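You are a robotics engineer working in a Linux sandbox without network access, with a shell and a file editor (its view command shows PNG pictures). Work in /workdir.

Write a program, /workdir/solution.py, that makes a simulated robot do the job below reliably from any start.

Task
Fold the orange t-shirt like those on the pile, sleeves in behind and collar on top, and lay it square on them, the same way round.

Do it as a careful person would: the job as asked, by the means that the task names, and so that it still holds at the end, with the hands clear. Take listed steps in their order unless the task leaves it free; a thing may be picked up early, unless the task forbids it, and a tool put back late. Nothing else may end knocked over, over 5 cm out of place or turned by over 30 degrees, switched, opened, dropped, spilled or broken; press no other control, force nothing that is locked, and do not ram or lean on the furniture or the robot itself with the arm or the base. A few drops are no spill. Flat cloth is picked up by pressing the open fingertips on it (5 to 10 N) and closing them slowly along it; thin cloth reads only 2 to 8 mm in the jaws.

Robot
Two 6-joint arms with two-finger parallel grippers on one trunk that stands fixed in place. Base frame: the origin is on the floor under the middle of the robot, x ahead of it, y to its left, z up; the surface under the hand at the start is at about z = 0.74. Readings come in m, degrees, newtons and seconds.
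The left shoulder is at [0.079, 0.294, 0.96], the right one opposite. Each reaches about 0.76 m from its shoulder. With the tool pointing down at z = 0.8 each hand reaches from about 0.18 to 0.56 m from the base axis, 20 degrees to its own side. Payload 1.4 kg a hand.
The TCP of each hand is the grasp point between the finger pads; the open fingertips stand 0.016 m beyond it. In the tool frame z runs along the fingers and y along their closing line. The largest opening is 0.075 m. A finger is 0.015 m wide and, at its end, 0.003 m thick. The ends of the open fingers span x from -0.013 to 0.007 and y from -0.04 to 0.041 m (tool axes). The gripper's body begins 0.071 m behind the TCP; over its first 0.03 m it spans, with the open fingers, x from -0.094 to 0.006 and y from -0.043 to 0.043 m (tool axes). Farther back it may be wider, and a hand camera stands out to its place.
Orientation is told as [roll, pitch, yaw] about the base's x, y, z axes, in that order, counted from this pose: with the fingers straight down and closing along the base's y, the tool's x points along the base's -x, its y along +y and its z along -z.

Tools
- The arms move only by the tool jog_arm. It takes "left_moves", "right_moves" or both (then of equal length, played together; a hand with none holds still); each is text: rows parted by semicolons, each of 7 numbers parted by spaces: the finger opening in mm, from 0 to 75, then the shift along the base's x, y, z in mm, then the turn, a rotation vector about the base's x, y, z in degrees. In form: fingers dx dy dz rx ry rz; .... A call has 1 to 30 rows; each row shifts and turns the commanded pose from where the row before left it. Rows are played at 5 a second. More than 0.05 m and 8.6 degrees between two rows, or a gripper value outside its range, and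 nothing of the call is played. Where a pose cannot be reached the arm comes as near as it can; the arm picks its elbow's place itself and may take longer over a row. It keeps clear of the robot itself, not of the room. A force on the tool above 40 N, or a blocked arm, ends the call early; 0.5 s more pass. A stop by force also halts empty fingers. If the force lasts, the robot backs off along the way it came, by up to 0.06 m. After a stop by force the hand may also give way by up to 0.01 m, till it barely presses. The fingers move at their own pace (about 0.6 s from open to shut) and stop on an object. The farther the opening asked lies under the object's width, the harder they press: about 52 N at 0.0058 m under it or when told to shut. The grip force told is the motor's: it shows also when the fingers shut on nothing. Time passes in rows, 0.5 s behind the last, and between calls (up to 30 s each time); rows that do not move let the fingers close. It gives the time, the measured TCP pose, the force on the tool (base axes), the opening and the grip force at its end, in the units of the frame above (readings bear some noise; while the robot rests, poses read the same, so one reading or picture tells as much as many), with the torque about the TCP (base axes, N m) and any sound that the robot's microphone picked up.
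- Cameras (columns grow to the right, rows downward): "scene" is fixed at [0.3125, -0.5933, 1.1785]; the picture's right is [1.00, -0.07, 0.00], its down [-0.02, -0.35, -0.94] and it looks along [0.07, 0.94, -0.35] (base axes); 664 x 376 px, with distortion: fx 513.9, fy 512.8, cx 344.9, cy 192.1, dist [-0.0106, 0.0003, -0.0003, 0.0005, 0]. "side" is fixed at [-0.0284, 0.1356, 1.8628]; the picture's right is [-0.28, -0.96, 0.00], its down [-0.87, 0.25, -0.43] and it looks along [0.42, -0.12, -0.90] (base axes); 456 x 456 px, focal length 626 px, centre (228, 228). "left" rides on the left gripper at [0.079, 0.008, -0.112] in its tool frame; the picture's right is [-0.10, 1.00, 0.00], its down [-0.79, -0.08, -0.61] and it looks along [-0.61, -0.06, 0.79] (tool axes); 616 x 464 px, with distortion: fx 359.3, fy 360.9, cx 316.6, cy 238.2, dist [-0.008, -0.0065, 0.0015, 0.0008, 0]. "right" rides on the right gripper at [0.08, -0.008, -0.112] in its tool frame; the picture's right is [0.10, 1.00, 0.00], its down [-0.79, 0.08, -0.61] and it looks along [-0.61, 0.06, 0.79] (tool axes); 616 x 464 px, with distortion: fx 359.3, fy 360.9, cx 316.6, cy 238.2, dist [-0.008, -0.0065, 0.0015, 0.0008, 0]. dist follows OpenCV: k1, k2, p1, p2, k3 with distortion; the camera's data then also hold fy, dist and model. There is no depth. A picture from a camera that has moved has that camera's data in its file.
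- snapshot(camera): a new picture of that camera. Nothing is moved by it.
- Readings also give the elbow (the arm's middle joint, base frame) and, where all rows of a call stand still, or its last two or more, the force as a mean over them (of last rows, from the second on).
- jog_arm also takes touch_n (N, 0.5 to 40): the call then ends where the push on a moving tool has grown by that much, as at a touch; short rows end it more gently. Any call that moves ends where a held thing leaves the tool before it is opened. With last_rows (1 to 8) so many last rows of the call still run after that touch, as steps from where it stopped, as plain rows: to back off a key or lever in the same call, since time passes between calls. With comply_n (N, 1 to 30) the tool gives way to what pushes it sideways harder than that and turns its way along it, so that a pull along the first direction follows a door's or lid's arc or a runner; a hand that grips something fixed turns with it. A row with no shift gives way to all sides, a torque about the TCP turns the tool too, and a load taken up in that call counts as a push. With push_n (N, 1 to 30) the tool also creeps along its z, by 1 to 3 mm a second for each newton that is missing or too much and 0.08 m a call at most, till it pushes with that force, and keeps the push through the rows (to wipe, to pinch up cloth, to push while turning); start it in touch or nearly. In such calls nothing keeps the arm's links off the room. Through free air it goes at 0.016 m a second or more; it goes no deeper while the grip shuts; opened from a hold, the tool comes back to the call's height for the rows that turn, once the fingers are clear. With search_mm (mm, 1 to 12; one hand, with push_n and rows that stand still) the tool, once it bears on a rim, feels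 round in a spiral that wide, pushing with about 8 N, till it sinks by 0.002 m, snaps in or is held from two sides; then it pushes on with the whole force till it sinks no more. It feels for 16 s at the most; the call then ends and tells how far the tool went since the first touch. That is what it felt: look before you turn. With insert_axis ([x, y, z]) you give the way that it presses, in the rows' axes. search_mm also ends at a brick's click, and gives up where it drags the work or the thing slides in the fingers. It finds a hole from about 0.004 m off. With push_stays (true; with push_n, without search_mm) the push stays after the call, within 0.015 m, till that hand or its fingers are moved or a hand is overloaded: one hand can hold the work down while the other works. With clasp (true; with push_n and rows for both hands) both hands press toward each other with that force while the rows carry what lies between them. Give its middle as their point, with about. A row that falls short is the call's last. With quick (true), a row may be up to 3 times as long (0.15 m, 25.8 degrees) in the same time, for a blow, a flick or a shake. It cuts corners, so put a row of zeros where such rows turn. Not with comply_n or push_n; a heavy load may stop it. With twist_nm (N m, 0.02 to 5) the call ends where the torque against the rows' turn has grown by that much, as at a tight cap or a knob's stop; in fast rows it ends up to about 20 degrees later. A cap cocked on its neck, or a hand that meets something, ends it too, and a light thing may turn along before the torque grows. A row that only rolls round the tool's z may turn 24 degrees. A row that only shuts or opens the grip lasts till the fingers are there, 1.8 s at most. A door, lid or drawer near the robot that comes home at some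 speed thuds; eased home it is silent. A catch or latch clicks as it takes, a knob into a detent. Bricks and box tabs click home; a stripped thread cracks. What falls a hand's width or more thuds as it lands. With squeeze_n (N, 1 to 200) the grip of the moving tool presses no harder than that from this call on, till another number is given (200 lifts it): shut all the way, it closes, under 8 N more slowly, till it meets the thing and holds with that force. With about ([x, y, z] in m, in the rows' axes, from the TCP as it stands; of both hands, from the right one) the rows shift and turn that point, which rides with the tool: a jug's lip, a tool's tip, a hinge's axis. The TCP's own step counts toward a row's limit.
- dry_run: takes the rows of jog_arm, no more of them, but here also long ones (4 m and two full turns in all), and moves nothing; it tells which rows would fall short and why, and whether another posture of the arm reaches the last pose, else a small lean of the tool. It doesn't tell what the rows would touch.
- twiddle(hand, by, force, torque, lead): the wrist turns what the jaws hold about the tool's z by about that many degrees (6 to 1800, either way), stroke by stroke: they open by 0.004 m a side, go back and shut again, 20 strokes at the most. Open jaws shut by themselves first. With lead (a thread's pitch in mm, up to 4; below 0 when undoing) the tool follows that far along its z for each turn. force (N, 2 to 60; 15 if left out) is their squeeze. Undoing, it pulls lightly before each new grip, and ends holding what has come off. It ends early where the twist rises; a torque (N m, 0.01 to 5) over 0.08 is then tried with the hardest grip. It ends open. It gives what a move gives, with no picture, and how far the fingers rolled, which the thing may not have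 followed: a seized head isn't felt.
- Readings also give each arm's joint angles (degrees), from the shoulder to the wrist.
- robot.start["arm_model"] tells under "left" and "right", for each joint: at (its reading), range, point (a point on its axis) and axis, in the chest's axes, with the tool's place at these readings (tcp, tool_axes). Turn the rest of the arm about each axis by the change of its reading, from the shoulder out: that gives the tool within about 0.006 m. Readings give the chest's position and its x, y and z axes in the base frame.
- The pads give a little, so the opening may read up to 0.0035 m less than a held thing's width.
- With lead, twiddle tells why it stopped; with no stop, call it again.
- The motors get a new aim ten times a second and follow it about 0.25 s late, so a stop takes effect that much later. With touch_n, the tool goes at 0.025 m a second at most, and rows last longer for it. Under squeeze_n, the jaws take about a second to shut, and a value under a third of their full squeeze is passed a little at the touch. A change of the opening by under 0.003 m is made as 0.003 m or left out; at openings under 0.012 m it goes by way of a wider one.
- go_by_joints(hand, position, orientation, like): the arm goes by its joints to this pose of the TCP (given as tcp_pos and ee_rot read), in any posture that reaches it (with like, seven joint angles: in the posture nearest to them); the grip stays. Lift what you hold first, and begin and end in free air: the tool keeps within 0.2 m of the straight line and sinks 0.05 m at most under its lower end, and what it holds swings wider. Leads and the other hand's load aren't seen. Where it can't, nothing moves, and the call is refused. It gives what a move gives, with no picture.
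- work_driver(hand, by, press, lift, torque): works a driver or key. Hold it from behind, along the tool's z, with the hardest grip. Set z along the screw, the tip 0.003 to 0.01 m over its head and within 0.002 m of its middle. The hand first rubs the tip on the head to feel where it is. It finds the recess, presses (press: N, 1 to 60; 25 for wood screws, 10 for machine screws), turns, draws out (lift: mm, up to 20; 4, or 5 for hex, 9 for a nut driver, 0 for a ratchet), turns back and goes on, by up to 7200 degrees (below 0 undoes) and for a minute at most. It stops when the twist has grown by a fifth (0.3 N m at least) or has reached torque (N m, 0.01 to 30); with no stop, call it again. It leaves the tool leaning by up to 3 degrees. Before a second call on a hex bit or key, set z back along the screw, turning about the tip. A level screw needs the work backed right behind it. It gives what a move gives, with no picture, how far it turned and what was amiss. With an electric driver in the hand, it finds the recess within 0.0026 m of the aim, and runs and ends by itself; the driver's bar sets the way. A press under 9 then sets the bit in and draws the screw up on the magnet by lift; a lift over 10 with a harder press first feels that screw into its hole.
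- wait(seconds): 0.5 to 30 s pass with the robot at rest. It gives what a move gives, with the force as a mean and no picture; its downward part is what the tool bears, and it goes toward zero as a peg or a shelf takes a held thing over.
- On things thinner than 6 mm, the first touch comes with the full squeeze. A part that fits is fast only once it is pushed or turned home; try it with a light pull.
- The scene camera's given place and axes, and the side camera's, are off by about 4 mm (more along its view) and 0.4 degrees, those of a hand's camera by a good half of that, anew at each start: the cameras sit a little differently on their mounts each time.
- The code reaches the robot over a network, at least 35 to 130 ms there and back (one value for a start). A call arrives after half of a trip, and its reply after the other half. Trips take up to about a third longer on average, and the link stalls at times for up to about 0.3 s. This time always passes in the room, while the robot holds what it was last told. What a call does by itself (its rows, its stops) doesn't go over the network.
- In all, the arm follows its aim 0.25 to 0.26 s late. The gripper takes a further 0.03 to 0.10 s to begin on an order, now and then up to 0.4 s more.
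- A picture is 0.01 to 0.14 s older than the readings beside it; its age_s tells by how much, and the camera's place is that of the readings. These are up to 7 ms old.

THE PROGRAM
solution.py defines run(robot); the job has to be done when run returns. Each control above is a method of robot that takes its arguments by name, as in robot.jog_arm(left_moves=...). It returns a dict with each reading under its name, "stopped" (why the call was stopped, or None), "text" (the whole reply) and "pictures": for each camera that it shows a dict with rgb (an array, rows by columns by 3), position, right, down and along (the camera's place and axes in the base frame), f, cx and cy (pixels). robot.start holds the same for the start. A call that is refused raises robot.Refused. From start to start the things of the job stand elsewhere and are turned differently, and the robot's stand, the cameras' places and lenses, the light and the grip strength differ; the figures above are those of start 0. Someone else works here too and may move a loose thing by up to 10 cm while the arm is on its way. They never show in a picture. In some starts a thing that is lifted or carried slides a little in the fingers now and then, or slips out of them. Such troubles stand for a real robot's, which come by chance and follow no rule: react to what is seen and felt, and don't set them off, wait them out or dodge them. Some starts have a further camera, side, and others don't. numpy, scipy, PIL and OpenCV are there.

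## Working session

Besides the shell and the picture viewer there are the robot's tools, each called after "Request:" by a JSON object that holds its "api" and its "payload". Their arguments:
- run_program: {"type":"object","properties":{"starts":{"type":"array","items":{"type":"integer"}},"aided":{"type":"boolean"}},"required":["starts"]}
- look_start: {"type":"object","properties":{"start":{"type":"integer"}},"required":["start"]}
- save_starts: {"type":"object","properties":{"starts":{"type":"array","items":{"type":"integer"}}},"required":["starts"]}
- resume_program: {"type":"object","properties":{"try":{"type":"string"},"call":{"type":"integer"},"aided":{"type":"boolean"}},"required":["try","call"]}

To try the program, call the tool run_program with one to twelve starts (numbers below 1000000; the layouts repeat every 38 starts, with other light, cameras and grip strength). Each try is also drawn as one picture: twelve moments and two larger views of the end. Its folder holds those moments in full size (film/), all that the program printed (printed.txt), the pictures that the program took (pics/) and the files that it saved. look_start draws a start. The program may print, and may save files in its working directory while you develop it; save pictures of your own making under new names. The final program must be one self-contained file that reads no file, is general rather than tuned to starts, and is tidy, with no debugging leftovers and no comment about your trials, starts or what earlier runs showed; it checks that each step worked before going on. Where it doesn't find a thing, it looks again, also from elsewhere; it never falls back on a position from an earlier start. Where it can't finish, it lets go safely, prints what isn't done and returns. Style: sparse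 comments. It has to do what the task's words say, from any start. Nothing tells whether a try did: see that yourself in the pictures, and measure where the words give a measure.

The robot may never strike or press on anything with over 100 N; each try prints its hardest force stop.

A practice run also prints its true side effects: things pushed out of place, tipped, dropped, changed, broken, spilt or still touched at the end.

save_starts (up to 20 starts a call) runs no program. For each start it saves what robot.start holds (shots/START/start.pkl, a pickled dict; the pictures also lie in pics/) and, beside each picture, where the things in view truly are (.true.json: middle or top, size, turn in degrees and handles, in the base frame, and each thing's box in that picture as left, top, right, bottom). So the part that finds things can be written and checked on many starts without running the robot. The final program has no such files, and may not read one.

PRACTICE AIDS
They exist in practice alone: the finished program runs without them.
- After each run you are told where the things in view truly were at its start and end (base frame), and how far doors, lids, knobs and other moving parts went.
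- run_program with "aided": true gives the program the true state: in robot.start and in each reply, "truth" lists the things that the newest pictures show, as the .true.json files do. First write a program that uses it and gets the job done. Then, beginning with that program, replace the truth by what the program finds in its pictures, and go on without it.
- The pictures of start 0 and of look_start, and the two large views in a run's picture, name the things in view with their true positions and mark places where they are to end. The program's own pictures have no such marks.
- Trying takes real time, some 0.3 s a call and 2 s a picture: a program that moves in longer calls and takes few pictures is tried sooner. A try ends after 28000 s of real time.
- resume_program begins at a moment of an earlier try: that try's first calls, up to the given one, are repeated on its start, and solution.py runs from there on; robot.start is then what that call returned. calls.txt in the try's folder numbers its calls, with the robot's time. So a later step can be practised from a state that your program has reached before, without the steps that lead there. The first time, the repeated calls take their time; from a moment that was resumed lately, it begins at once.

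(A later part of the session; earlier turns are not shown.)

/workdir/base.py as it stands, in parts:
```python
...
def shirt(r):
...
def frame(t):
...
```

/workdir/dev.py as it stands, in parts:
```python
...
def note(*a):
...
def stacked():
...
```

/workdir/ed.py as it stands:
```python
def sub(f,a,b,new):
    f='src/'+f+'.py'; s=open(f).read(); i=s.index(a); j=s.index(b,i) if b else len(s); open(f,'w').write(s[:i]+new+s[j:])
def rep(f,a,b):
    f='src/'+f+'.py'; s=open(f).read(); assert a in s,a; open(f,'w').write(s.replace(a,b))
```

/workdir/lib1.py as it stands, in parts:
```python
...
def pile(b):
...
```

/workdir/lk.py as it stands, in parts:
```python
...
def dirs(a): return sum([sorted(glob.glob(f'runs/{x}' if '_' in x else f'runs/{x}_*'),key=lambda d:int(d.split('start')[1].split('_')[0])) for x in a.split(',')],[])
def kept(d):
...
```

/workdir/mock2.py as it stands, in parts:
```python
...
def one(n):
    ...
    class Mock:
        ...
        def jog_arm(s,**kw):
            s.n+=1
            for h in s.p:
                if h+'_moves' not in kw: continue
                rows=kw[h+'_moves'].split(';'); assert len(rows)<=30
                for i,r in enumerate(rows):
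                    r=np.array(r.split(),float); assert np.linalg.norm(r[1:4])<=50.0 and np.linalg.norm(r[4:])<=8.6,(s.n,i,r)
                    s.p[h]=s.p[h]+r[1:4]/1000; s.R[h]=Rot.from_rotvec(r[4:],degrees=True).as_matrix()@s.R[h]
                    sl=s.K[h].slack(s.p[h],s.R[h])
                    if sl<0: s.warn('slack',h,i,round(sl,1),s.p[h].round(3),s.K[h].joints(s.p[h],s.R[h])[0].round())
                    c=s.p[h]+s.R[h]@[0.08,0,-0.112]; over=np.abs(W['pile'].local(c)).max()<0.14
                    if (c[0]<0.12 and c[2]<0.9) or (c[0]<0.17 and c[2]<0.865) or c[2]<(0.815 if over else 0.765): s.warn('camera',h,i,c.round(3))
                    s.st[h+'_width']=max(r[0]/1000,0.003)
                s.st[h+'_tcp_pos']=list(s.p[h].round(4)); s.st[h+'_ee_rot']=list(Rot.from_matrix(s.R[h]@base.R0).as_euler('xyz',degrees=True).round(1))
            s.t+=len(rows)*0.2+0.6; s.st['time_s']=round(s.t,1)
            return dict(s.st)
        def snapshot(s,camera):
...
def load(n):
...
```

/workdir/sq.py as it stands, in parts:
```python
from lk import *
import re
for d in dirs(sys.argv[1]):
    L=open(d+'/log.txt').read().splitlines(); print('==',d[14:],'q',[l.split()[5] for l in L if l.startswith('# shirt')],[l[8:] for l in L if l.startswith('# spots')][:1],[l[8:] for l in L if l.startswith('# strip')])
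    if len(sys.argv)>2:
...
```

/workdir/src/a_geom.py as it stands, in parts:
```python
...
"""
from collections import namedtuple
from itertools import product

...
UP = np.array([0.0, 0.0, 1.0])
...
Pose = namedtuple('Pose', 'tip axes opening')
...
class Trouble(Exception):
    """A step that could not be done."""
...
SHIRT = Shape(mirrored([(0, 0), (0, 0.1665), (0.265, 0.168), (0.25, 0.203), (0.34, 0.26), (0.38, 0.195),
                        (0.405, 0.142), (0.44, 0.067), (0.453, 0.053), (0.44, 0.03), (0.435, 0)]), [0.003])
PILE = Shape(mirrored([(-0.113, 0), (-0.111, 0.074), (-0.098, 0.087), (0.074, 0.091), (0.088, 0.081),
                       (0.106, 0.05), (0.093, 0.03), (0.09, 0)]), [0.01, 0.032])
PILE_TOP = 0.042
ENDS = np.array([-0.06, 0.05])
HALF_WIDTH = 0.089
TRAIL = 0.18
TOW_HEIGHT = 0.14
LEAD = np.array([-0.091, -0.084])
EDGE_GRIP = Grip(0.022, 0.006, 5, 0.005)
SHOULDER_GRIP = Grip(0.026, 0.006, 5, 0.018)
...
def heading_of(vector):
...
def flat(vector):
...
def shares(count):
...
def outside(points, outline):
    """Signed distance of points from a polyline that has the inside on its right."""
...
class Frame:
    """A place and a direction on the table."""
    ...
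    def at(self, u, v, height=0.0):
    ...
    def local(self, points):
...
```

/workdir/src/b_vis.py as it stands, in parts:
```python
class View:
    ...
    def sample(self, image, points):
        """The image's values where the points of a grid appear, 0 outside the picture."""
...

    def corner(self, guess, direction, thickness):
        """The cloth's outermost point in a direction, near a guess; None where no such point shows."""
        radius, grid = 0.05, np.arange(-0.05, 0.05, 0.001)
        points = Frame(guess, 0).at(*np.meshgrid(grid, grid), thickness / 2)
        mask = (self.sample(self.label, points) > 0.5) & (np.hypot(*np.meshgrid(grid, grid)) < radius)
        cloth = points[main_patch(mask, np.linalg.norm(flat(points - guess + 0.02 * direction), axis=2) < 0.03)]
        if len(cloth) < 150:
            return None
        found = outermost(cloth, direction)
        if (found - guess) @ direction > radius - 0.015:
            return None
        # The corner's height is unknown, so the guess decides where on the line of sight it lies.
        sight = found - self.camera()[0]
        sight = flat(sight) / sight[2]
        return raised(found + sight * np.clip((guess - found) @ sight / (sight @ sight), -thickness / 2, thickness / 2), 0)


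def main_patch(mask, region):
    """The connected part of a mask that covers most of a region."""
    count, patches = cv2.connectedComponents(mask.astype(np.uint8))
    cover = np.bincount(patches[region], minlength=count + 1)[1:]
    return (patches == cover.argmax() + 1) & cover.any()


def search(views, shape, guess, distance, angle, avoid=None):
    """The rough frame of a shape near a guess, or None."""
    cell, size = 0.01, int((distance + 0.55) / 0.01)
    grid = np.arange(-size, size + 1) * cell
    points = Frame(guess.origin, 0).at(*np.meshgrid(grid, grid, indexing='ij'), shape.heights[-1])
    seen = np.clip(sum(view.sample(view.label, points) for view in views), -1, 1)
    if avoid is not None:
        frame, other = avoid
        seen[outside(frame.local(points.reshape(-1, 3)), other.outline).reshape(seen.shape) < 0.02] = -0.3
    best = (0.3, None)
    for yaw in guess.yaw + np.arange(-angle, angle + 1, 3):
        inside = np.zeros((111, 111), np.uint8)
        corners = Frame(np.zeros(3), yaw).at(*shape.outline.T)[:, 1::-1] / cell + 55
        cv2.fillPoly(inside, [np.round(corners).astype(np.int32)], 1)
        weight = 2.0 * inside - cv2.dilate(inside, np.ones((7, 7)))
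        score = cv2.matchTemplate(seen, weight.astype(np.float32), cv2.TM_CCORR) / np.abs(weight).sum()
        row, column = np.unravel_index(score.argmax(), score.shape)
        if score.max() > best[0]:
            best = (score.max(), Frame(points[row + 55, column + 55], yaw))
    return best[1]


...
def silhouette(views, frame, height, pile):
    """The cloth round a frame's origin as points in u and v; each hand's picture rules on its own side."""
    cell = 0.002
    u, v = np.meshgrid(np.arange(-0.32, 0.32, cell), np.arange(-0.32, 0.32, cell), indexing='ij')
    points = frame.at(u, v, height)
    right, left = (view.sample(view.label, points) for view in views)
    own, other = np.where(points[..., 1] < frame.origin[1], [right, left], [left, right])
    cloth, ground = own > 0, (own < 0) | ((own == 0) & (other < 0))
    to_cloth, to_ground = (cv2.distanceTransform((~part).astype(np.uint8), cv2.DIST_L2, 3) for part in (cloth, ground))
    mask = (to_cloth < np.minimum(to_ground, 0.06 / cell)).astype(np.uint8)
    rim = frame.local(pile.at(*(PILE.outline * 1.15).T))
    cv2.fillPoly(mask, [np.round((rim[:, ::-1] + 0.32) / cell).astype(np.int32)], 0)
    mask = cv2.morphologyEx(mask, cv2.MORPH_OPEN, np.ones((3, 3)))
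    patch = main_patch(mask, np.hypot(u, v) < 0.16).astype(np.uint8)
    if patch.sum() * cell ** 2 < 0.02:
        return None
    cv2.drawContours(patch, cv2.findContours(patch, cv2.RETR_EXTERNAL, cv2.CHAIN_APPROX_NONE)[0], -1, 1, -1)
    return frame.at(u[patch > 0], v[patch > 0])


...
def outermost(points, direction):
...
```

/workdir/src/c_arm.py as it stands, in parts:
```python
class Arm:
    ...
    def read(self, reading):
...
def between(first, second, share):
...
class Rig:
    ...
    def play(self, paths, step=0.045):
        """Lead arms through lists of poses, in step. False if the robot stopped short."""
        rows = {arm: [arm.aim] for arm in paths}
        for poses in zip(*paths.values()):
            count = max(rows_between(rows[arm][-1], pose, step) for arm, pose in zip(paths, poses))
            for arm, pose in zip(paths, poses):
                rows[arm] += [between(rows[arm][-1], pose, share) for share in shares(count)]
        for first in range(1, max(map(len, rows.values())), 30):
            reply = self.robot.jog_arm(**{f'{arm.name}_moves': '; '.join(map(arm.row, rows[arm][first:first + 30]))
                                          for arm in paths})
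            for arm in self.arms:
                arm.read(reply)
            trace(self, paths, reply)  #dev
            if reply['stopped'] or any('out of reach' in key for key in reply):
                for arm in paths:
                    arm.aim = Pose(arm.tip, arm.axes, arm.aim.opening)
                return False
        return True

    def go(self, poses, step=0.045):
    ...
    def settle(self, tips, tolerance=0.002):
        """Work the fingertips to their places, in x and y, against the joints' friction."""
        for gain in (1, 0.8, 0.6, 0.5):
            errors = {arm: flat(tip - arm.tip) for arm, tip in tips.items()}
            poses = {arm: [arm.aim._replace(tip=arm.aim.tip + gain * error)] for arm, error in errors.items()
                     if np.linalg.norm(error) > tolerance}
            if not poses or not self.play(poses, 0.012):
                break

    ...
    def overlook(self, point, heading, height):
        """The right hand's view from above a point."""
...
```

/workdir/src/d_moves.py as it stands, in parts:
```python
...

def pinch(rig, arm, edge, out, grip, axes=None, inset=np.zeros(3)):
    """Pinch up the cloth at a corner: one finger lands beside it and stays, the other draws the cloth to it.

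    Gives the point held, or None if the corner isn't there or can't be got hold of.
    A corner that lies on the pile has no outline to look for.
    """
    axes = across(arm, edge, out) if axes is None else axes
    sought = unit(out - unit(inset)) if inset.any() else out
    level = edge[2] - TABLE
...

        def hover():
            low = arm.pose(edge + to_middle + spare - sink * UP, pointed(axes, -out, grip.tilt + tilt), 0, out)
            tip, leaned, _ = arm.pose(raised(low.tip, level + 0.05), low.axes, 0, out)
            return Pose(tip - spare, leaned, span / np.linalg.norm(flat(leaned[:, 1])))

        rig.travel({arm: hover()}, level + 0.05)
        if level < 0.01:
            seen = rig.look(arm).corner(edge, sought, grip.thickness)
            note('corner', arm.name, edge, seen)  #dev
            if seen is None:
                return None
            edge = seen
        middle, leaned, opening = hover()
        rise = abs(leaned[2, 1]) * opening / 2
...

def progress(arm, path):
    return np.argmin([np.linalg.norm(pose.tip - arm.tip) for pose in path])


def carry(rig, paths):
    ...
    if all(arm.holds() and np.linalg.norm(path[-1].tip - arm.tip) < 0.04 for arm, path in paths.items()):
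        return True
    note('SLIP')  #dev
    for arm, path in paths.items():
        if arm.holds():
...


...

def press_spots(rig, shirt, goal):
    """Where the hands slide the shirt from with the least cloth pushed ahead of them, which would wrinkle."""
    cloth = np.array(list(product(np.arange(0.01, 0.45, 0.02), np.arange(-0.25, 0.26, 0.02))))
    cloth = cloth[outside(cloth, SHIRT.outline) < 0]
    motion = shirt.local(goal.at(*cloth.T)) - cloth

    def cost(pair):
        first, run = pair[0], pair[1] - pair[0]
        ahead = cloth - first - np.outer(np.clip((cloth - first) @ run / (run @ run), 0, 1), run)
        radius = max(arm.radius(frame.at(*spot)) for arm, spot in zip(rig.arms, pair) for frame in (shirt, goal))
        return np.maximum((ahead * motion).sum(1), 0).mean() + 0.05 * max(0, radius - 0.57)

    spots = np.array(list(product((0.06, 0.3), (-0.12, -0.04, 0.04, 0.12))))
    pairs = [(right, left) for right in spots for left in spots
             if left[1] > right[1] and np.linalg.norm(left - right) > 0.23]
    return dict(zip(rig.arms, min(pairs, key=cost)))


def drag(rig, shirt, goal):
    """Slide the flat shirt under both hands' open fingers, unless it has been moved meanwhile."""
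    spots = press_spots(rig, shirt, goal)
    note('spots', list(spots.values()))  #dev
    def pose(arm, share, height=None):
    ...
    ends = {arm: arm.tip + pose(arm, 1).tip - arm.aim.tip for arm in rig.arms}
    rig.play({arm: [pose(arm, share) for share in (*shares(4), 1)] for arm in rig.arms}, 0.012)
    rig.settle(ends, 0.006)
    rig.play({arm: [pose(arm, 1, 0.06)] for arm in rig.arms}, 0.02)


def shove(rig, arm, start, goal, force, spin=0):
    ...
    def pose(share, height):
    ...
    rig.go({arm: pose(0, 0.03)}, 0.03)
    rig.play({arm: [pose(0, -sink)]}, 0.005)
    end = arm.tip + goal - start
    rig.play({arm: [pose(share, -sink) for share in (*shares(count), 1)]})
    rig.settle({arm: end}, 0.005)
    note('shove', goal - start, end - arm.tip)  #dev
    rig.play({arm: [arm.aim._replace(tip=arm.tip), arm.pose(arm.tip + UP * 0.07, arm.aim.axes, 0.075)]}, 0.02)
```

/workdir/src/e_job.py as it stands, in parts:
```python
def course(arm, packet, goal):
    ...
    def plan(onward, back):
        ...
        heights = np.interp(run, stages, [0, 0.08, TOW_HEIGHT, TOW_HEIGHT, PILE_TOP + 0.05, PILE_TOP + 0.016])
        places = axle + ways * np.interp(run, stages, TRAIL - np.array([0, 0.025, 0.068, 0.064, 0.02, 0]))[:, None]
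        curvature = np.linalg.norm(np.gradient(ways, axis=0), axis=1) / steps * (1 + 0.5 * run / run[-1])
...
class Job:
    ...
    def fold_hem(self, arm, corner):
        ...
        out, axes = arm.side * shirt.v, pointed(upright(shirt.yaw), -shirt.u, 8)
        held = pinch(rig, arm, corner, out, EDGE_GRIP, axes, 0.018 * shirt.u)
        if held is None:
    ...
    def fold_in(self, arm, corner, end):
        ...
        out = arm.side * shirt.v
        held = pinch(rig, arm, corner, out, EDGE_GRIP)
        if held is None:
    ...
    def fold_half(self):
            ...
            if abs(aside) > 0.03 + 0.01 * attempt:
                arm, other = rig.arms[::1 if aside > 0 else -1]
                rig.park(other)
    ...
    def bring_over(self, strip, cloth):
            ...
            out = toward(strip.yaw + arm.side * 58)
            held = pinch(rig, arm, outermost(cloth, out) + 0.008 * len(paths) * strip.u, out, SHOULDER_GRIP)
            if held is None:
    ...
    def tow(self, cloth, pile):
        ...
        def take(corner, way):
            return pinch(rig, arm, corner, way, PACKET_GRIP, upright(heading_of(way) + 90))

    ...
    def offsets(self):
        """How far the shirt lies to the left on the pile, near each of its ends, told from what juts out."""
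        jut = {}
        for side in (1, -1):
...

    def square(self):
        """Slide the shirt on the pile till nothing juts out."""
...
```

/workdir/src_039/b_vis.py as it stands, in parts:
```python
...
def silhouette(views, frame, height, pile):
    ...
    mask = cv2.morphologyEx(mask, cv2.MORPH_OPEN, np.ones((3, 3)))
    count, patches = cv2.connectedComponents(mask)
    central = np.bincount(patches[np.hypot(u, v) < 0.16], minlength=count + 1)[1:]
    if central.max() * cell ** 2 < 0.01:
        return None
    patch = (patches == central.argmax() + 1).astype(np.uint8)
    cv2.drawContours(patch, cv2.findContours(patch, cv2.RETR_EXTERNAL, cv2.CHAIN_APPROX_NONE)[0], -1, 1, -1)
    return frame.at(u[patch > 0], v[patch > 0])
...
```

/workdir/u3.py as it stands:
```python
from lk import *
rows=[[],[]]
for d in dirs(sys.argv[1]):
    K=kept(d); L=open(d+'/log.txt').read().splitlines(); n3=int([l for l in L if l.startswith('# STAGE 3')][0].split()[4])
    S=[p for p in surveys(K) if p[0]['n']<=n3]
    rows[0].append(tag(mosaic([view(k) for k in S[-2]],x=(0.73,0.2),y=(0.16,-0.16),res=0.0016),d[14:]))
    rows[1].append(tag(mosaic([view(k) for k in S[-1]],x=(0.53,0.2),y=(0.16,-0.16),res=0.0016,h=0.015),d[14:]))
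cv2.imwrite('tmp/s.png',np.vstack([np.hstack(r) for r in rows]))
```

View /workdir/tmp/s.png

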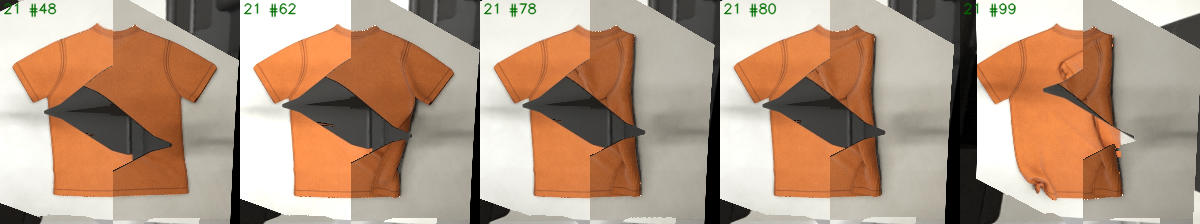

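```bash
cd /workdir && grep -h 'out of reach' runs/044_start21/calls.txt runs/044_start21/printed.txt 2>/dev/null | head -2 | cut -c1-300; ls runs/044_start21; python3 - <<'E'
from ed import *
rep('a_geom','from collections import namedtuple\n','import re\nfrom collections import namedtuple\n')
rep('a_geom','[-0.091, -0.084]','[-0.085, -0.084]')
sub('b_vis','    def corner(self','        found = outermost(cloth, direction)','''    def corner(self, guess, direction, thickness, pile):
        """The shirt's outermost point in a direction, near a guess; None where no such point shows."""
        radius, grid = 0.05, np.arange(-0.05, 0.05, 0.001)
        points = Frame(guess, 0).at(*np.meshgrid(grid, grid), thickness / 2)
        cloth = points[(self.sample(self.label, points) > 0.5) & (np.hypot(*np.meshgrid(grid, grid)) < radius)]
        cloth = cloth[outside(pile.local(cloth), PILE.outline) > 0.012]
        if len(cloth) < 150:
            return None
''')
sub('b_vis','def main_patch','def search(views','')
rep('b_vis','''    patch = main_patch(mask, np.hypot(u, v) < 0.16).astype(np.uint8)
    if patch.sum() * cell ** 2 < 0.02:
        return None
''','''    count, patches = cv2.connectedComponents(mask)
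    central = np.bincount(patches[np.hypot(u, v) < 0.16], minlength=count + 1)[1:]
    if central.max() * cell ** 2 < 0.01:
        return None
    patch = (patches == central.argmax() + 1).astype(np.uint8)
''')
rep('b_vis','''

def search(views''','''
    def side_edge(self, frame, u, side):
        """How far out to one side of a frame the cloth reaches at the height of the pile."""
        us, vs = np.meshgrid(u + np.arange(-0.03, 0.031, 0.004), np.arange(0, 0.2, 0.001))
        cloth = self.sample(self.label, frame.at(us, side * vs, PILE_TOP)) > 0.5
        return np.percentile((cloth * vs).max(0), 60)


def search(views''')
sub('c_arm',"            if reply['stopped'] or any","        return True\n\n    def go(",'''            if reply['stopped']:
                for arm in paths:
                    arm.aim = Pose(arm.tip, arm.axes, arm.aim.opening)
                return False
            # A row that falls short ends the call, and the command stays that far short of it.
            missed = re.findall(r'(left|right) hand out of reach.*?row (\\d+).*?short by ([\\d.]+) m', reply['text'])
            if missed:
                row, short = first + int(missed[0][1]) - 1, {name: float(length) for name, _, length in missed}
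                for arm in paths:
                    before, target = rows[arm][row - 1:row + 1]
                    share = short.get(arm.name, 0) / max(np.linalg.norm(target.tip - before.tip), 1e-3)
                    arm.aim = between(target, before, min(share, 1))
                note('AIM', missed)  #dev
                return False
''')
rep('c_arm','''            poses = {arm: [arm.aim._replace(tip=arm.aim.tip + gain * error)] for arm, error in errors.items()
                     if np.linalg.norm(error) > tolerance}''','''            poses = {arm: [arm.aim._replace(tip=arm.aim.tip + gain * error.clip(-0.02, 0.02))]
                     for arm, error in errors.items() if np.linalg.norm(error) > tolerance}''')
rep('d_moves','def pinch(rig, arm, edge, out, grip, axes=None,','def pinch(rig, arm, edge, out, grip, pile, axes=None,')
rep('d_moves','corner(edge, sought, grip.thickness)','corner(edge, sought, grip.thickness, pile)')
rep('e_job','EDGE_GRIP, axes,','EDGE_GRIP, self.pile, axes,')
rep('e_job','out, EDGE_GRIP)','out, EDGE_GRIP, self.pile)')
rep('e_job','out, SHOULDER_GRIP)','out, SHOULDER_GRIP, self.pile)')
rep('e_job','PACKET_GRIP, upright','PACKET_GRIP, pile, upright')
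sub('d_moves','def press_spots','def drag','''def press_spots(rig, shirt, goal):
    """Where the hands can slide the shirt from with the least cloth ahead of them or beside them to wrinkle."""
    cloth = np.array(list(product(np.arange(0.01, 0.45, 0.02), np.arange(-0.25, 0.26, 0.02))))
    cloth = cloth[outside(cloth, SHIRT.outline) < 0]
    motion = shirt.local(goal.at(*cloth.T)) - cloth

    def cost(pair):
        first, run = pair[0], pair[1] - pair[0]
        offset = cloth - first - np.outer(np.clip((cloth - first) @ run / (run @ run), 0, 1), run)
        ahead, beside = (offset * motion).sum(1), (offset * motion[:, ::-1]) @ [1, -1]
        places = [(arm, frame.at(*spot)) for arm, spot in zip(rig.arms, pair) for frame in (shirt, goal)]
        strain = sum(max(0, arm.radius(place) - 0.57, (abs(arm.bearing(place)) - 51) / 100) for arm, place in places)
        return (np.maximum(ahead, 0) + 0.5 * abs(beside)).mean() + 0.1 * strain

    spots = np.array(list(product((0.08, 0.31), (0.04, 0.12))))
    pairs = [(right, left) for right in spots * [1, -1] for left in spots
             if left[1] - right[1] > 0.1 and np.linalg.norm(left - right) > 0.2]
    return dict(zip(rig.arms, min(pairs, key=cost)))


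''')
rep('d_moves','''    rig.play({arm: [pose(arm, share) for share in (*shares(4), 1)] for arm in rig.arms}, 0.012)
    rig.settle(ends, 0.006)
    rig.play({arm: [pose(arm, 1, 0.06)] for arm in rig.arms}, 0.02)
''','''    if rig.play({arm: [pose(arm, share) for share in (*shares(4), 1)] for arm in rig.arms}, 0.012):
        rig.settle(ends, 0.006)
    ease_off(rig, *rig.arms)
''')
rep('d_moves','''def progress(arm''','''def ease_off(rig, *arms):
    """Take the load off pressing hands, so that they drag nothing along, and lift them."""
    rig.play({arm: [arm.aim._replace(tip=arm.tip), arm.pose(arm.tip + UP * 0.06, arm.aim.axes, arm.aim.opening)]
              for arm in arms}, 0.02)


def progress(arm''')
rep('d_moves','''    rig.play({arm: [pose(0, -sink)]}, 0.005)
    end = arm.tip + goal - start
    rig.play({arm: [pose(share, -sink) for share in (*shares(count), 1)]})
    rig.settle({arm: end}, 0.005)
    note('shove', goal - start, end - arm.tip)  #dev
    rig.play({arm: [arm.aim._replace(tip=arm.tip), arm.pose(arm.tip + UP * 0.07, arm.aim.axes, 0.075)]}, 0.02)
''','''    end = arm.tip + goal - start
    rig.play({arm: [pose(0, -sink)]}, 0.005)
    if rig.play({arm: [pose(share, -sink) for share in (*shares(count), 1)]}):
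        rig.settle({arm: end}, 0.005)
    note('shove', goal - start, end - arm.tip)  #dev
    ease_off(rig, arm)
''')
rep('e_job','rig.arms[::1 if aside > 0 else -1]','rig.arms[::1 if aside < 0 else -1]')
rep('e_job','[0, 0.025, 0.068, 0.064, 0.02, 0]','[0, 0.025, 0.064, 0.06, 0.02, 0]')
sub('e_job','        jut = {}','    def square','''        edges = {}
        for side in (1, -1):
            view = self.rig.overlook(self.pile.at(-0.07, side * 0.095), self.pile.yaw, 0.2)
            edges[side] = np.array([view.side_edge(self.pile, u, side) for u in ENDS])
            note('edges', side, edges[side], stacked())  #dev
            if edges[side].min() < 0.04:
                raise Trouble('the shirt and the pile are not where they should be')
        flush = max(0.091, self.packet_width / 2)
        return np.maximum(edges[1], flush) - np.maximum(edges[-1], flush)

''')
E
cat > u7.py <<'E'
import sys; sys.argv=sys.argv[:1]
from lk import *
exec(open('src/d_moves.py').read())
import json
class Ar:
    def __init__(s,side): s.side=side; s.base=np.array([0.06,0.3*side,0.74])
    def radius(s,p): return np.linalg.norm(flat(p-s.base))
    def bearing(s,p): return heading_of(p-s.base)
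class R: arms=(Ar(-1),Ar(1))
for s in range(38):
    T=[t for g in glob.glob(f'shots/{s}/pics/*.true.json')+glob.glob(f'shots/{s}/*.true.json') for t in (lambda t:t if isinstance(t,list) else t.get('things',[]))(json.load(open(g)))]
    sh=[t for t in T if 'own_corners' in t][0]; p=[t for t in T if 'own_corners' not in t]
    c=np.array(sh['own_corners']); o=(c[0]+c[1])/2; f=Frame(o,heading_of(np.array(sh['neck'])-o))
    side=Frame(np.array(p[0]['centre']),p[0]['yaw']+90).at(*PILE.outline.T)[:,1].max() if p else -0.4
    g=Frame(np.array([0.27 if s==37 else 0.23,max(0,side+0.262),0]),2)
    print(s,((g.at(0.22,0)-f.at(0.22,0))[:2]*1000).round().astype(int),round(2-f.yaw),*[tuple((v*100).astype(int).tolist()) for v in press_spots(R,f,g).values()],end=' | ' if s%2==0 else '\n')
E
python3 u7.py; python3 - <<'E'
from lk import *
import re
for d in dirs('044'):
    L=open(d+'/log.txt').read().splitlines()
    if not any(l.startswith('# STAGE 4') for l in L): continue
    n=[int(l.split()[4]) for l in L if l.startswith('# STAGE 4')][0]; K=[k for k in kept(d) if k['n']>n]
    x,y,a=map(float,re.search(r'<(.*)>',[l for l in L if l.startswith('# pile')][-1])[1].split()); f=Frame(np.array([x,y,0]),a)
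    o=[]
    for side in (1,-1):
        k=[k for k in K if side*f.local(k['tip'])[1]>0.07 and k['tip'][2]>0.92][0]; v=view(k); o+=[round(v.side_edge(f,u,side)*1000) for u in ENDS]
    print(d[14:],o,[l.split()[6] for l in L if l.startswith('# packet')][-1],[l.split('TRUE')[1][:70] for l in L if 'TRUE' in l][:1])
E
```

```text
calls.txt
film
film.png
kept.pkl
log.txt
pics
printed.txt
solution.py
state.txt
0 [-77 -62] -4 (8, -12) (8, 12) | 1 [-53 -32] -8 (8, -12) (8, 12)
2 [-62  31] 0 (8, -12) (8, 12) | 3 [30 41] 6 (31, -12) (31, 12)
4 [-77  10] -1 (8, -12) (8, 12) | 5 [-20  40] 8 (8, -4) (31, 12)
6 [-85 108] -14 (8, -4) (31, 12) | 7 [-62 100] -14 (8, -4) (31, 12)
8 [-26 -16] -19 (8, -12) (31, 4) | 9 [-52  26] 12 (8, -12) (8, 12)
10 [-42  66] 12 (31, -4) (8, 12) | 11 [ -70 -100] -14 (8, -12) (31, 4)
12 [-21  30] 0 (8, -4) (31, 12) | 13 [-13 -81] 0 (31, -12) (8, 4)
14 [  5 123] 2 (8, -4) (31, 12) | 15 [ 25 -56] -4 (8, -12) (31, 4)
16 [ -4 -83] 13 (31, -12) (8, 4) | 17 [36  7] 3 (31, -12) (31, 12)
18 [-73  76] 2 (31, -12) (8, 12) | 19 [-16 -89] -11 (8, -12) (31, 4)
20 [  4 124] 12 (31, -4) (8, 12) | 21 [-14  73] -1 (8, -4) (31, 12)
22 [-49  24] 7 (8, -12) (8, 12) | 23 [-67  44] -1 (8, -12) (8, 12)
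24 [-70  79] -5 (8, -4) (31, 12) | 25 [-17  35] -3 (8, -4) (31, 12)
26 [-43  68] -1 (8, -4) (31, 12) | 27 [26 28] -10 (8, -4) (31, 12)
28 [-35  34] -5 (8, -4) (31, 12) | 29 [-34  53] 0 (8, -4) (31, 12)
30 [-29 -10] -7 (31, -12) (8, 4) | 31 [-42 -70] -5 (8, -12) (31, 4)
32 [ 13 119] 9 (8, -4) (31, 12) | 33 [-23 115] 13 (31, -4) (8, 12)
34 [-61  33] -4 (8, -12) (8, 12) | 35 [ 20 -13] -2 (31, -12) (31, 12)
36 [30 -8] 7 (31, -12) (31, 12) | 37 [-49 -51] -6 (8, -12) (31, 12)
4 [135, 137, 103, 94] 0.213 [' c [-2 42] NR NL FL FR [[-88 -61] [-93 129] [119 108] [110 -58]] pile ']
13 [97, 115, 96, 89] 0.197 [' c [-19 2] NR NL FL FR [[-109 -91] [-121 79] [91 90] [97 -80]] pile <0']
15 [118, 130, 93, 93] 0.207 [' c [-13 20] NR NL FL FR [[-96 -87] [-123 100] [75 119] [95 -57]] pile ']
16 [89, 106, 97, 87] 0.183 [' c [-15 -1] NR NL FL FR [[-105 -94] [-112 75] [78 114] [92 -85]] pile ']
17 [129, 132, 93, 89] 0.224 [' c [-1 26] NR NL FL FR [[-92 -82] [-97 122] [94 133] [94 -83]] pile <0']
18 [108, 123, 95, 86] 0.200 [' c [-22 12] NR NL FL FR [[-106 -89] [-127 86] [69 119] [87 -77]] pile ']
19 [123, 127, 91, 93] 0.197 [' c [-20 18] NR NL FL FR [[-102 -87] [-123 96] [70 116] [90 -58]] pile ']
21 [95, 101, 107, 107] 0.199 [' c [-11 -4] NR NL FL FR [[-104 -98] [-105 86] [103 88] [80 -104]] pile']
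23 [94, 99, 107, 107] 0.190 [' c [-10 -6] NR NL FL FR [[-106 -96] [-112 76] [100 89] [108 -85]] pile']
24 [105, 106, 97, 99] 0.194 [' c [2 7] NR NL FL FR [[-88 -89] [-89 98] [102 105] [108 -91]] pile <0.']
36 [122, 135, 94, 93] 0.216 [' c [-5 16] NR NL FL FR [[-91 -91] [-112 102] [66 131] [111 -68]] pile ']
```

```bash
cd /workdir && python3 u4.py 044 | sed 's/surv.*neck/neck/' | cut -c5-150; python3 u3.py 044_start4,044_start15,044_start18,044_start24,044_start36,044_start13
```

```text
4   hem [-78.  84.] mid [-90.  90.] sh [-92.  93.] neck [426. -10.] [ 3. -2.] hemc 3 shc -5 hem moved [-5. 20.]
13  hem [-78.  80.] mid [-84.  77.] sh [-79.  82.] neck [426.   7.] [12. 16.] hemc 10 shc 6 hem moved [-2. 22.]
15  hem [-92.  90.] mid [-92.  92.] sh [-94.  92.] neck [425.   3.] [ 1. 16.] hemc 1 shc -7 hem moved [ 7. -3.]
16  hem [-106.   84.] mid [-84.  90.] sh [-90.  92.] neck [414.  -5.] [1. 4.] hemc -7 shc 13 hem moved [2. 7.]
17  hem [-99.  86.] mid [-94. 104.] sh [-102.   92.] neck [421.  14.] [-22.  27.] hemc -11 shc 11 hem moved [-6.  9.]
18  hem [-86.  80.] mid [-92.  92.] sh [-90.  88.] neck [421.  11.] [-5. 30.] hemc -0 shc 8 hem moved [-0. 11.]
19  hem [-82.  92.] mid [-88.  82.] sh [-78.  82.] neck [428.   7.] [ 5. -2.] hemc 5 shc -17 hem moved [12. -5.]
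21  hem [-86.  76.] mid [-84.  92.] sh [-96.  84.] neck [419.   1.] [11.  8.] hemc -10 shc -8 hem moved [-3. -1.]
23  hem [-88.  84.] mid [-86.  86.] sh [-90.  88.] neck [426.  11.] [ 7. 15.] hemc -1 shc 6 hem moved [-7.  2.]
24  hem [-82.  88.] mid [-90.  88.] sh [-82.  84.] neck [432.  12.] [ 5. 26.] hemc 2 shc 7 hem moved [11.  4.]
36  hem [-92.  88.] mid [-92.  94.] sh [-94.  92.] neck [428.  10.] [ 2. 12.] hemc 1 shc 8 hem moved [ 0. 14.]
```

View /workdir/tmp/s.png

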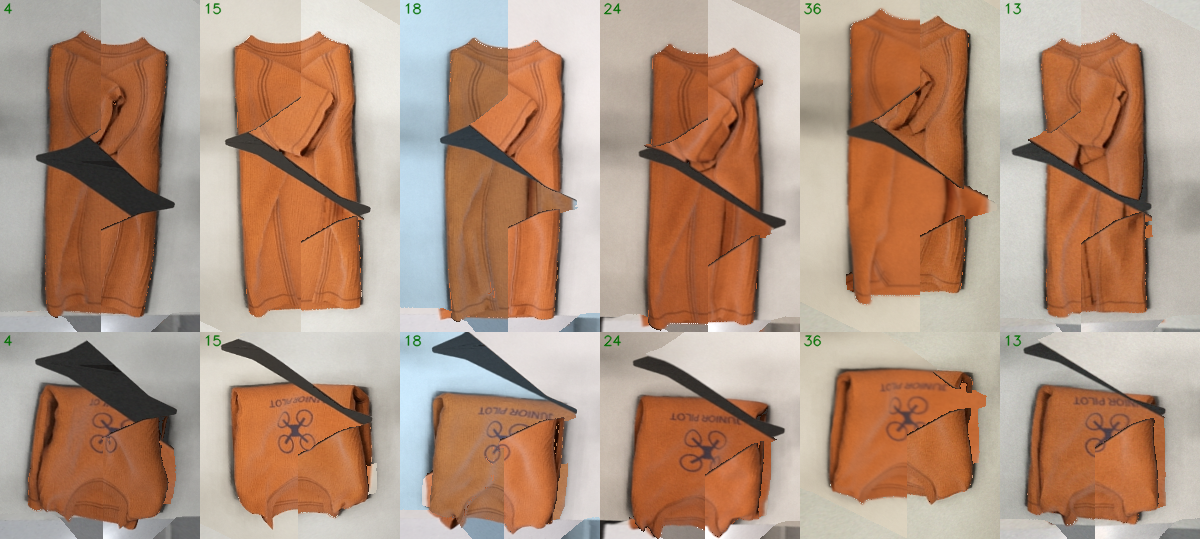

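```bash
cd /workdir && sed -i 's/HALF_WIDTH = 0.089/HALF_WIDTH = 0.0875/' src/a_geom.py && sed -i "s/return dict(s.st)/return dict(s.st,text='')/" mock2.py && python3 build.py && python3 mock2.py 15 6 2>&1 | grep -v camera | cut -c1-200
```

```text
15 sim 211 calls 132 pics 48 cpu 4 []
6 sim 218 calls 133 pics 48 cpu 4 []
```

Request:
{"api": "run_program", "payload": {"starts": [4,17,21,32,19,16,25,26,28,29,30,31], "aided": true}}

```text
start 4: the program ran to its end; ended at 279 s after 189 calls; force stops 0; side effects: none; picture: runs/045_start4/film.png
truly, at the start (base frame, m): orange t-shirt middle [0.538, -0.002, 0.742], its own corners (two of the hem, then the upper outer ends) [[0.315, -0.179, 0.742], [0.299, 0.154, 0.742], [0.641, 0.256, 0.743], [0.665, -0.248, 0.743]], the middle of its top edge [0.741, 0.008, 0.742], 100% lying open; folded orange t-shirt middle [0.452, -0.438, 0.771], turned -91.0 degrees; folded orange t-shirt middle [0.462, -0.436, 0.75], turned -93.0 degrees
truly, at the end (base frame, m): orange t-shirt middle [0.458, -0.44, 0.791], its own corners (two of the hem, then the upper outer ends) [[0.56, -0.426, 0.789], [0.546, -0.501, 0.79], [0.494, -0.429, 0.787], [0.45, -0.408, 0.79]], the middle of its top edge [0.563, -0.43, 0.792], 31% lying open; folded orange t-shirt middle [0.449, -0.445, 0.771], turned -88.0 degrees; folded orange t-shirt middle [0.461, -0.437, 0.75], turned -92.0 degrees

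start 17: the program ran to its end; ended at 315 s after 215 calls; force stops 0; side effects: none; picture: runs/045_start17/film.png
truly, at the start (base frame, m): orange t-shirt middle [0.425, 0.001, 0.742], its own corners (two of the hem, then the upper outer ends) [[0.191, -0.162, 0.742], [0.197, 0.171, 0.742], [0.544, 0.251, 0.743], [0.536, -0.253, 0.743]], the middle of its top edge [0.628, -0.003, 0.742], 100% lying open; folded orange t-shirt middle [0.493, -0.475, 0.771], turned -63.0 degrees; folded orange t-shirt middle [0.499, -0.47, 0.75], turned -66.0 degrees
truly, at the end (base frame, m): orange t-shirt middle [0.498, -0.475, 0.793], its own corners (two of the hem, then the upper outer ends) [[0.572, -0.412, 0.791], [0.596, -0.46, 0.79], [0.536, -0.451, 0.788], [0.522, -0.462, 0.793]], the middle of its top edge [0.593, -0.43, 0.789], 30% lying open; folded orange t-shirt middle [0.493, -0.475, 0.771], turned -64.0 degrees; folded orange t-shirt middle [0.5, -0.47, 0.75], turned -66.0 degrees

start 21: the program ran to its end; ended at 276 s after 177 calls; force stops 0; side effects: none; picture: runs/045_start21/film.png
truly, at the start (base frame, m): orange t-shirt middle [0.475, -0.065, 0.742], its own corners (two of the hem, then the upper outer ends) [[0.252, -0.242, 0.742], [0.236, 0.091, 0.742], [0.578, 0.193, 0.743], [0.602, -0.311, 0.743]], the middle of its top edge [0.678, -0.055, 0.742], 100% lying open; folded orange t-shirt middle [0.333, -0.47, 0.771], turned -98.0 degrees; folded orange t-shirt middle [0.343, -0.474, 0.75], turned -100.0 degrees
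truly, at the end (base frame, m): orange t-shirt middle [0.33, -0.475, 0.793], its own corners (two of the hem, then the upper outer ends) [[0.425, -0.429, 0.791], [0.418, -0.463, 0.791], [0.367, -0.417, 0.791], [0.358, -0.531, 0.795]], the middle of its top edge [0.436, -0.52, 0.786], 28% lying open; folded orange t-shirt middle [0.333, -0.471, 0.771], turned -98.0 degrees; folded orange t-shirt middle [0.343, -0.474, 0.75], turned -100.0 degrees

start 32: the program ran to its end; ended at 334 s after 218 calls; force stops 1, the hardest at 40 N; side effects: none; picture: runs/045_start32/film.png
truly, at the start (base frame, m): orange t-shirt middle [0.448, -0.113, 0.742], its own corners (two of the hem, then the upper outer ends) [[0.197, -0.248, 0.742], [0.24, 0.082, 0.742], [0.594, 0.123, 0.743], [0.529, -0.378, 0.743]], the middle of its top edge [0.649, -0.139, 0.742], 100% lying open; folded orange t-shirt middle [0.429, -0.522, 0.771], turned -64.0 degrees; folded orange t-shirt middle [0.436, -0.517, 0.75], turned -66.0 degrees
truly, at the end (base frame, m): orange t-shirt middle [0.363, -0.074, 0.756], its own corners (two of the hem, then the upper outer ends) [[0.278, 0.024, 0.756], [0.325, 0.035, 0.753], [0.403, -0.085, 0.778], [0.394, -0.109, 0.757]], the middle of its top edge [0.338, -0.13, 0.795], 31% lying open; folded orange t-shirt middle [0.429, -0.522, 0.771], turned -64.0 degrees; folded orange t-shirt middle [0.436, -0.517, 0.75], turned -66.0 degrees
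Stopped, because the folded shirt could not be turned. Not done: laying it on the pile, squaring it with the pile

start 19: the program ran to its end; ended at 117 s after 71 calls; force stops 0; side effects: none; picture: runs/045_start19/film.png
truly, at the start (base frame, m): orange t-shirt middle [0.477, 0.115, 0.742], its own corners (two of the hem, then the upper outer ends) [[0.288, -0.099, 0.742], [0.214, 0.226, 0.742], [0.532, 0.387, 0.743], [0.645, -0.105, 0.743]], the middle of its top edge [0.675, 0.161, 0.742], 100% lying open; folded orange t-shirt middle [0.398, -0.341, 0.771], turned -87.0 degrees; folded orange t-shirt middle [0.409, -0.336, 0.75], turned -89.0 degrees
truly, at the end (base frame, m): orange t-shirt middle [0.463, 0.023, 0.744], its own corners (two of the hem, then the upper outer ends) [[0.262, -0.008, 0.757], [0.231, 0.171, 0.742], [0.575, 0.269, 0.742], [0.54, -0.212, 0.741]], the middle of its top edge [0.666, 0.017, 0.742], 92% lying open; folded orange t-shirt middle [0.398, -0.341, 0.771], turned -87.0 degrees; folded orange t-shirt middle [0.409, -0.336, 0.75], turned -89.0 degrees
Stopped, because the right side could not be folded in. Not done: folding the sleeves in, folding the shirt in half, laying it on the pile, squaring it with the pile

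start 16: the program ran to its end; ended at 329 s after 224 calls; force stops 0; side effects: none; picture: runs/045_start16/film.png
truly, at the start (base frame, m): orange t-shirt middle [0.466, 0.088, 0.742], its own corners (two of the hem, then the upper outer ends) [[0.206, -0.03, 0.742], [0.271, 0.297, 0.742], [0.628, 0.313, 0.743], [0.529, -0.182, 0.743]], the middle of its top edge [0.665, 0.048, 0.742], 100% lying open; folded orange t-shirt middle [0.415, -0.417, 0.771], turned -88.0 degrees; folded orange t-shirt middle [0.425, -0.412, 0.75], turned -90.0 degrees
truly, at the end (base frame, m): orange t-shirt middle [0.402, -0.422, 0.793], its own corners (two of the hem, then the upper outer ends) [[0.505, -0.389, 0.791], [0.504, -0.427, 0.792], [0.4, -0.379, 0.79], [0.422, -0.48, 0.795]], the middle of its top edge [0.502, -0.402, 0.795], 25% lying open; folded orange t-shirt middle [0.415, -0.417, 0.771], turned -88.0 degrees; folded orange t-shirt middle [0.425, -0.412, 0.75], turned -90.0 degrees

start 25: the program ran to its end; ended at 257 s after 161 calls; force stops 0; side effects: none; picture: runs/045_start25/film.png
truly, at the start (base frame, m): orange t-shirt middle [0.478, -0.026, 0.742], its own corners (two of the hem, then the upper outer ends) [[0.264, -0.214, 0.742], [0.232, 0.117, 0.742], [0.568, 0.236, 0.743], [0.616, -0.267, 0.743]], the middle of its top edge [0.68, -0.007, 0.742], 100% lying open; folded orange t-shirt middle [0.356, -0.413, 0.771], turned -91.0 degrees; folded orange t-shirt middle [0.366, -0.411, 0.75], turned -94.0 degrees
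truly, at the end (base frame, m): orange t-shirt middle [0.351, -0.414, 0.792], its own corners (two of the hem, then the upper outer ends) [[0.439, -0.367, 0.79], [0.454, -0.422, 0.792], [0.361, -0.408, 0.786], [0.372, -0.425, 0.795]], the middle of its top edge [0.454, -0.422, 0.795], 30% lying open; folded orange t-shirt middle [0.356, -0.414, 0.771], turned -91.0 degrees; folded orange t-shirt middle [0.366, -0.411, 0.75], turned -94.0 degrees

start 26: the program ran to its end; ended at 300 s after 196 calls; force stops 0; side effects: none; picture: runs/045_start26/film.png
truly, at the start (base frame, m): orange t-shirt middle [0.504, -0.06, 0.742], its own corners (two of the hem, then the upper outer ends) [[0.282, -0.238, 0.742], [0.264, 0.094, 0.742], [0.605, 0.199, 0.743], [0.632, -0.305, 0.743]], the middle of its top edge [0.707, -0.049, 0.742], 100% lying open; folded orange t-shirt middle [0.381, -0.429, 0.771], turned -83.0 degrees; folded orange t-shirt middle [0.393, -0.419, 0.75], turned -85.0 degrees
truly, at the end (base frame, m): orange t-shirt middle [0.39, -0.427, 0.792], its own corners (two of the hem, then the upper outer ends) [[0.446, -0.362, 0.787], [0.462, -0.411, 0.79], [0.407, -0.386, 0.787], [0.439, -0.46, 0.796]], the middle of its top edge [0.505, -0.431, 0.772], 31% lying open; folded orange t-shirt middle [0.381, -0.43, 0.771], turned -83.0 degrees; folded orange t-shirt middle [0.393, -0.419, 0.75], turned -85.0 degrees

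start 28: the program ran to its end; ended at 311 s after 200 calls; force stops 0; side effects: none; picture: runs/045_start28/film.png
truly, at the start (base frame, m): orange t-shirt middle [0.496, -0.025, 0.742], its own corners (two of the hem, then the upper outer ends) [[0.286, -0.218, 0.742], [0.246, 0.113, 0.742], [0.58, 0.239, 0.743], [0.64, -0.262, 0.743]], the middle of its top edge [0.697, -0.001, 0.742], 100% lying open; folded orange t-shirt middle [0.425, -0.506, 0.771], turned -88.0 degrees; folded orange t-shirt middle [0.435, -0.502, 0.75], turned -91.0 degrees
truly, at the end (base frame, m): orange t-shirt middle [0.416, -0.501, 0.793], its own corners (two of the hem, then the upper outer ends) [[0.512, -0.452, 0.791], [0.509, -0.534, 0.792], [0.445, -0.482, 0.788], [0.382, -0.483, 0.787]], the middle of its top edge [0.52, -0.514, 0.789], 30% lying open; folded orange t-shirt middle [0.424, -0.508, 0.771], turned -88.0 degrees; folded orange t-shirt middle [0.435, -0.502, 0.75], turned -91.0 degrees

start 29: the program ran to its end; ended at 310 s after 192 calls; force stops 0; side effects: none; picture: runs/045_start29/film.png
truly, at the start (base frame, m): orange t-shirt middle [0.495, -0.045, 0.742], its own corners (two of the hem, then the upper outer ends) [[0.27, -0.22, 0.742], [0.258, 0.113, 0.742], [0.6, 0.212, 0.743], [0.619, -0.293, 0.743]], the middle of its top edge [0.698, -0.037, 0.742], 100% lying open; folded orange t-shirt middle [0.469, -0.443, 0.771], turned -75.0 degrees; folded orange t-shirt middle [0.478, -0.431, 0.75], turned -78.0 degrees
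truly, at the end (base frame, m): orange t-shirt middle [0.463, -0.446, 0.793], its own corners (two of the hem, then the upper outer ends) [[0.513, -0.361, 0.791], [0.543, -0.386, 0.794], [0.466, -0.398, 0.786], [0.518, -0.48, 0.794]], the middle of its top edge [0.58, -0.458, 0.788], 29% lying open; folded orange t-shirt middle [0.469, -0.444, 0.771], turned -75.0 degrees; folded orange t-shirt middle [0.478, -0.431, 0.75], turned -78.0 degrees

start 30: the program ran to its end; ended at 261 s after 172 calls; force stops 0; side effects: none; picture: runs/045_start30/film.png
truly, at the start (base frame, m): orange t-shirt middle [0.49, 0.019, 0.742], its own corners (two of the hem, then the upper outer ends) [[0.287, -0.181, 0.742], [0.236, 0.148, 0.742], [0.565, 0.286, 0.743], [0.642, -0.213, 0.743]], the middle of its top edge [0.69, 0.05, 0.742], 100% lying open; folded orange t-shirt middle [0.462, -0.417, 0.771], turned -66.0 degrees; folded orange t-shirt middle [0.47, -0.41, 0.75], turned -69.0 degrees
truly, at the end (base frame, m): orange t-shirt middle [0.452, -0.42, 0.794], its own corners (two of the hem, then the upper outer ends) [[0.544, -0.355, 0.797], [0.548, -0.393, 0.791], [0.439, -0.395, 0.79], [0.453, -0.432, 0.794]], the middle of its top edge [0.549, -0.377, 0.793], 27% lying open; folded orange t-shirt middle [0.462, -0.416, 0.771], turned -66.0 degrees; folded orange t-shirt middle [0.47, -0.41, 0.75], turned -69.0 degrees

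start 31: the program ran to its end; ended at 135 s after 90 calls; force stops 0; side effects: none; picture: runs/045_start31/film.png
truly, at the start (base frame, m): orange t-shirt middle [0.503, 0.079, 0.742], its own corners (two of the hem, then the upper outer ends) [[0.295, -0.116, 0.742], [0.252, 0.214, 0.742], [0.585, 0.344, 0.743], [0.649, -0.157, 0.743]], the middle of its top edge [0.704, 0.105, 0.742], 100% lying open; folded orange t-shirt middle [0.438, -0.382, 0.771], turned -75.0 degrees; folded orange t-shirt middle [0.448, -0.369, 0.75], turned -78.0 degrees
truly, at the end (base frame, m): orange t-shirt middle [0.457, 0.002, 0.744], its own corners (two of the hem, then the upper outer ends) [[0.252, -0.041, 0.753], [0.228, 0.154, 0.742], [0.57, 0.248, 0.742], [0.539, -0.235, 0.742]], the middle of its top edge [0.659, -0.003, 0.742], 93% lying open; folded orange t-shirt middle [0.438, -0.382, 0.771], turned -75.0 degrees; folded orange t-shirt middle [0.448, -0.369, 0.75], turned -78.0 degrees
Stopped, because the right side could not be folded in. Not done: folding the sleeves in, folding the shirt in half, laying it on the pile, squaring it with the pile
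```

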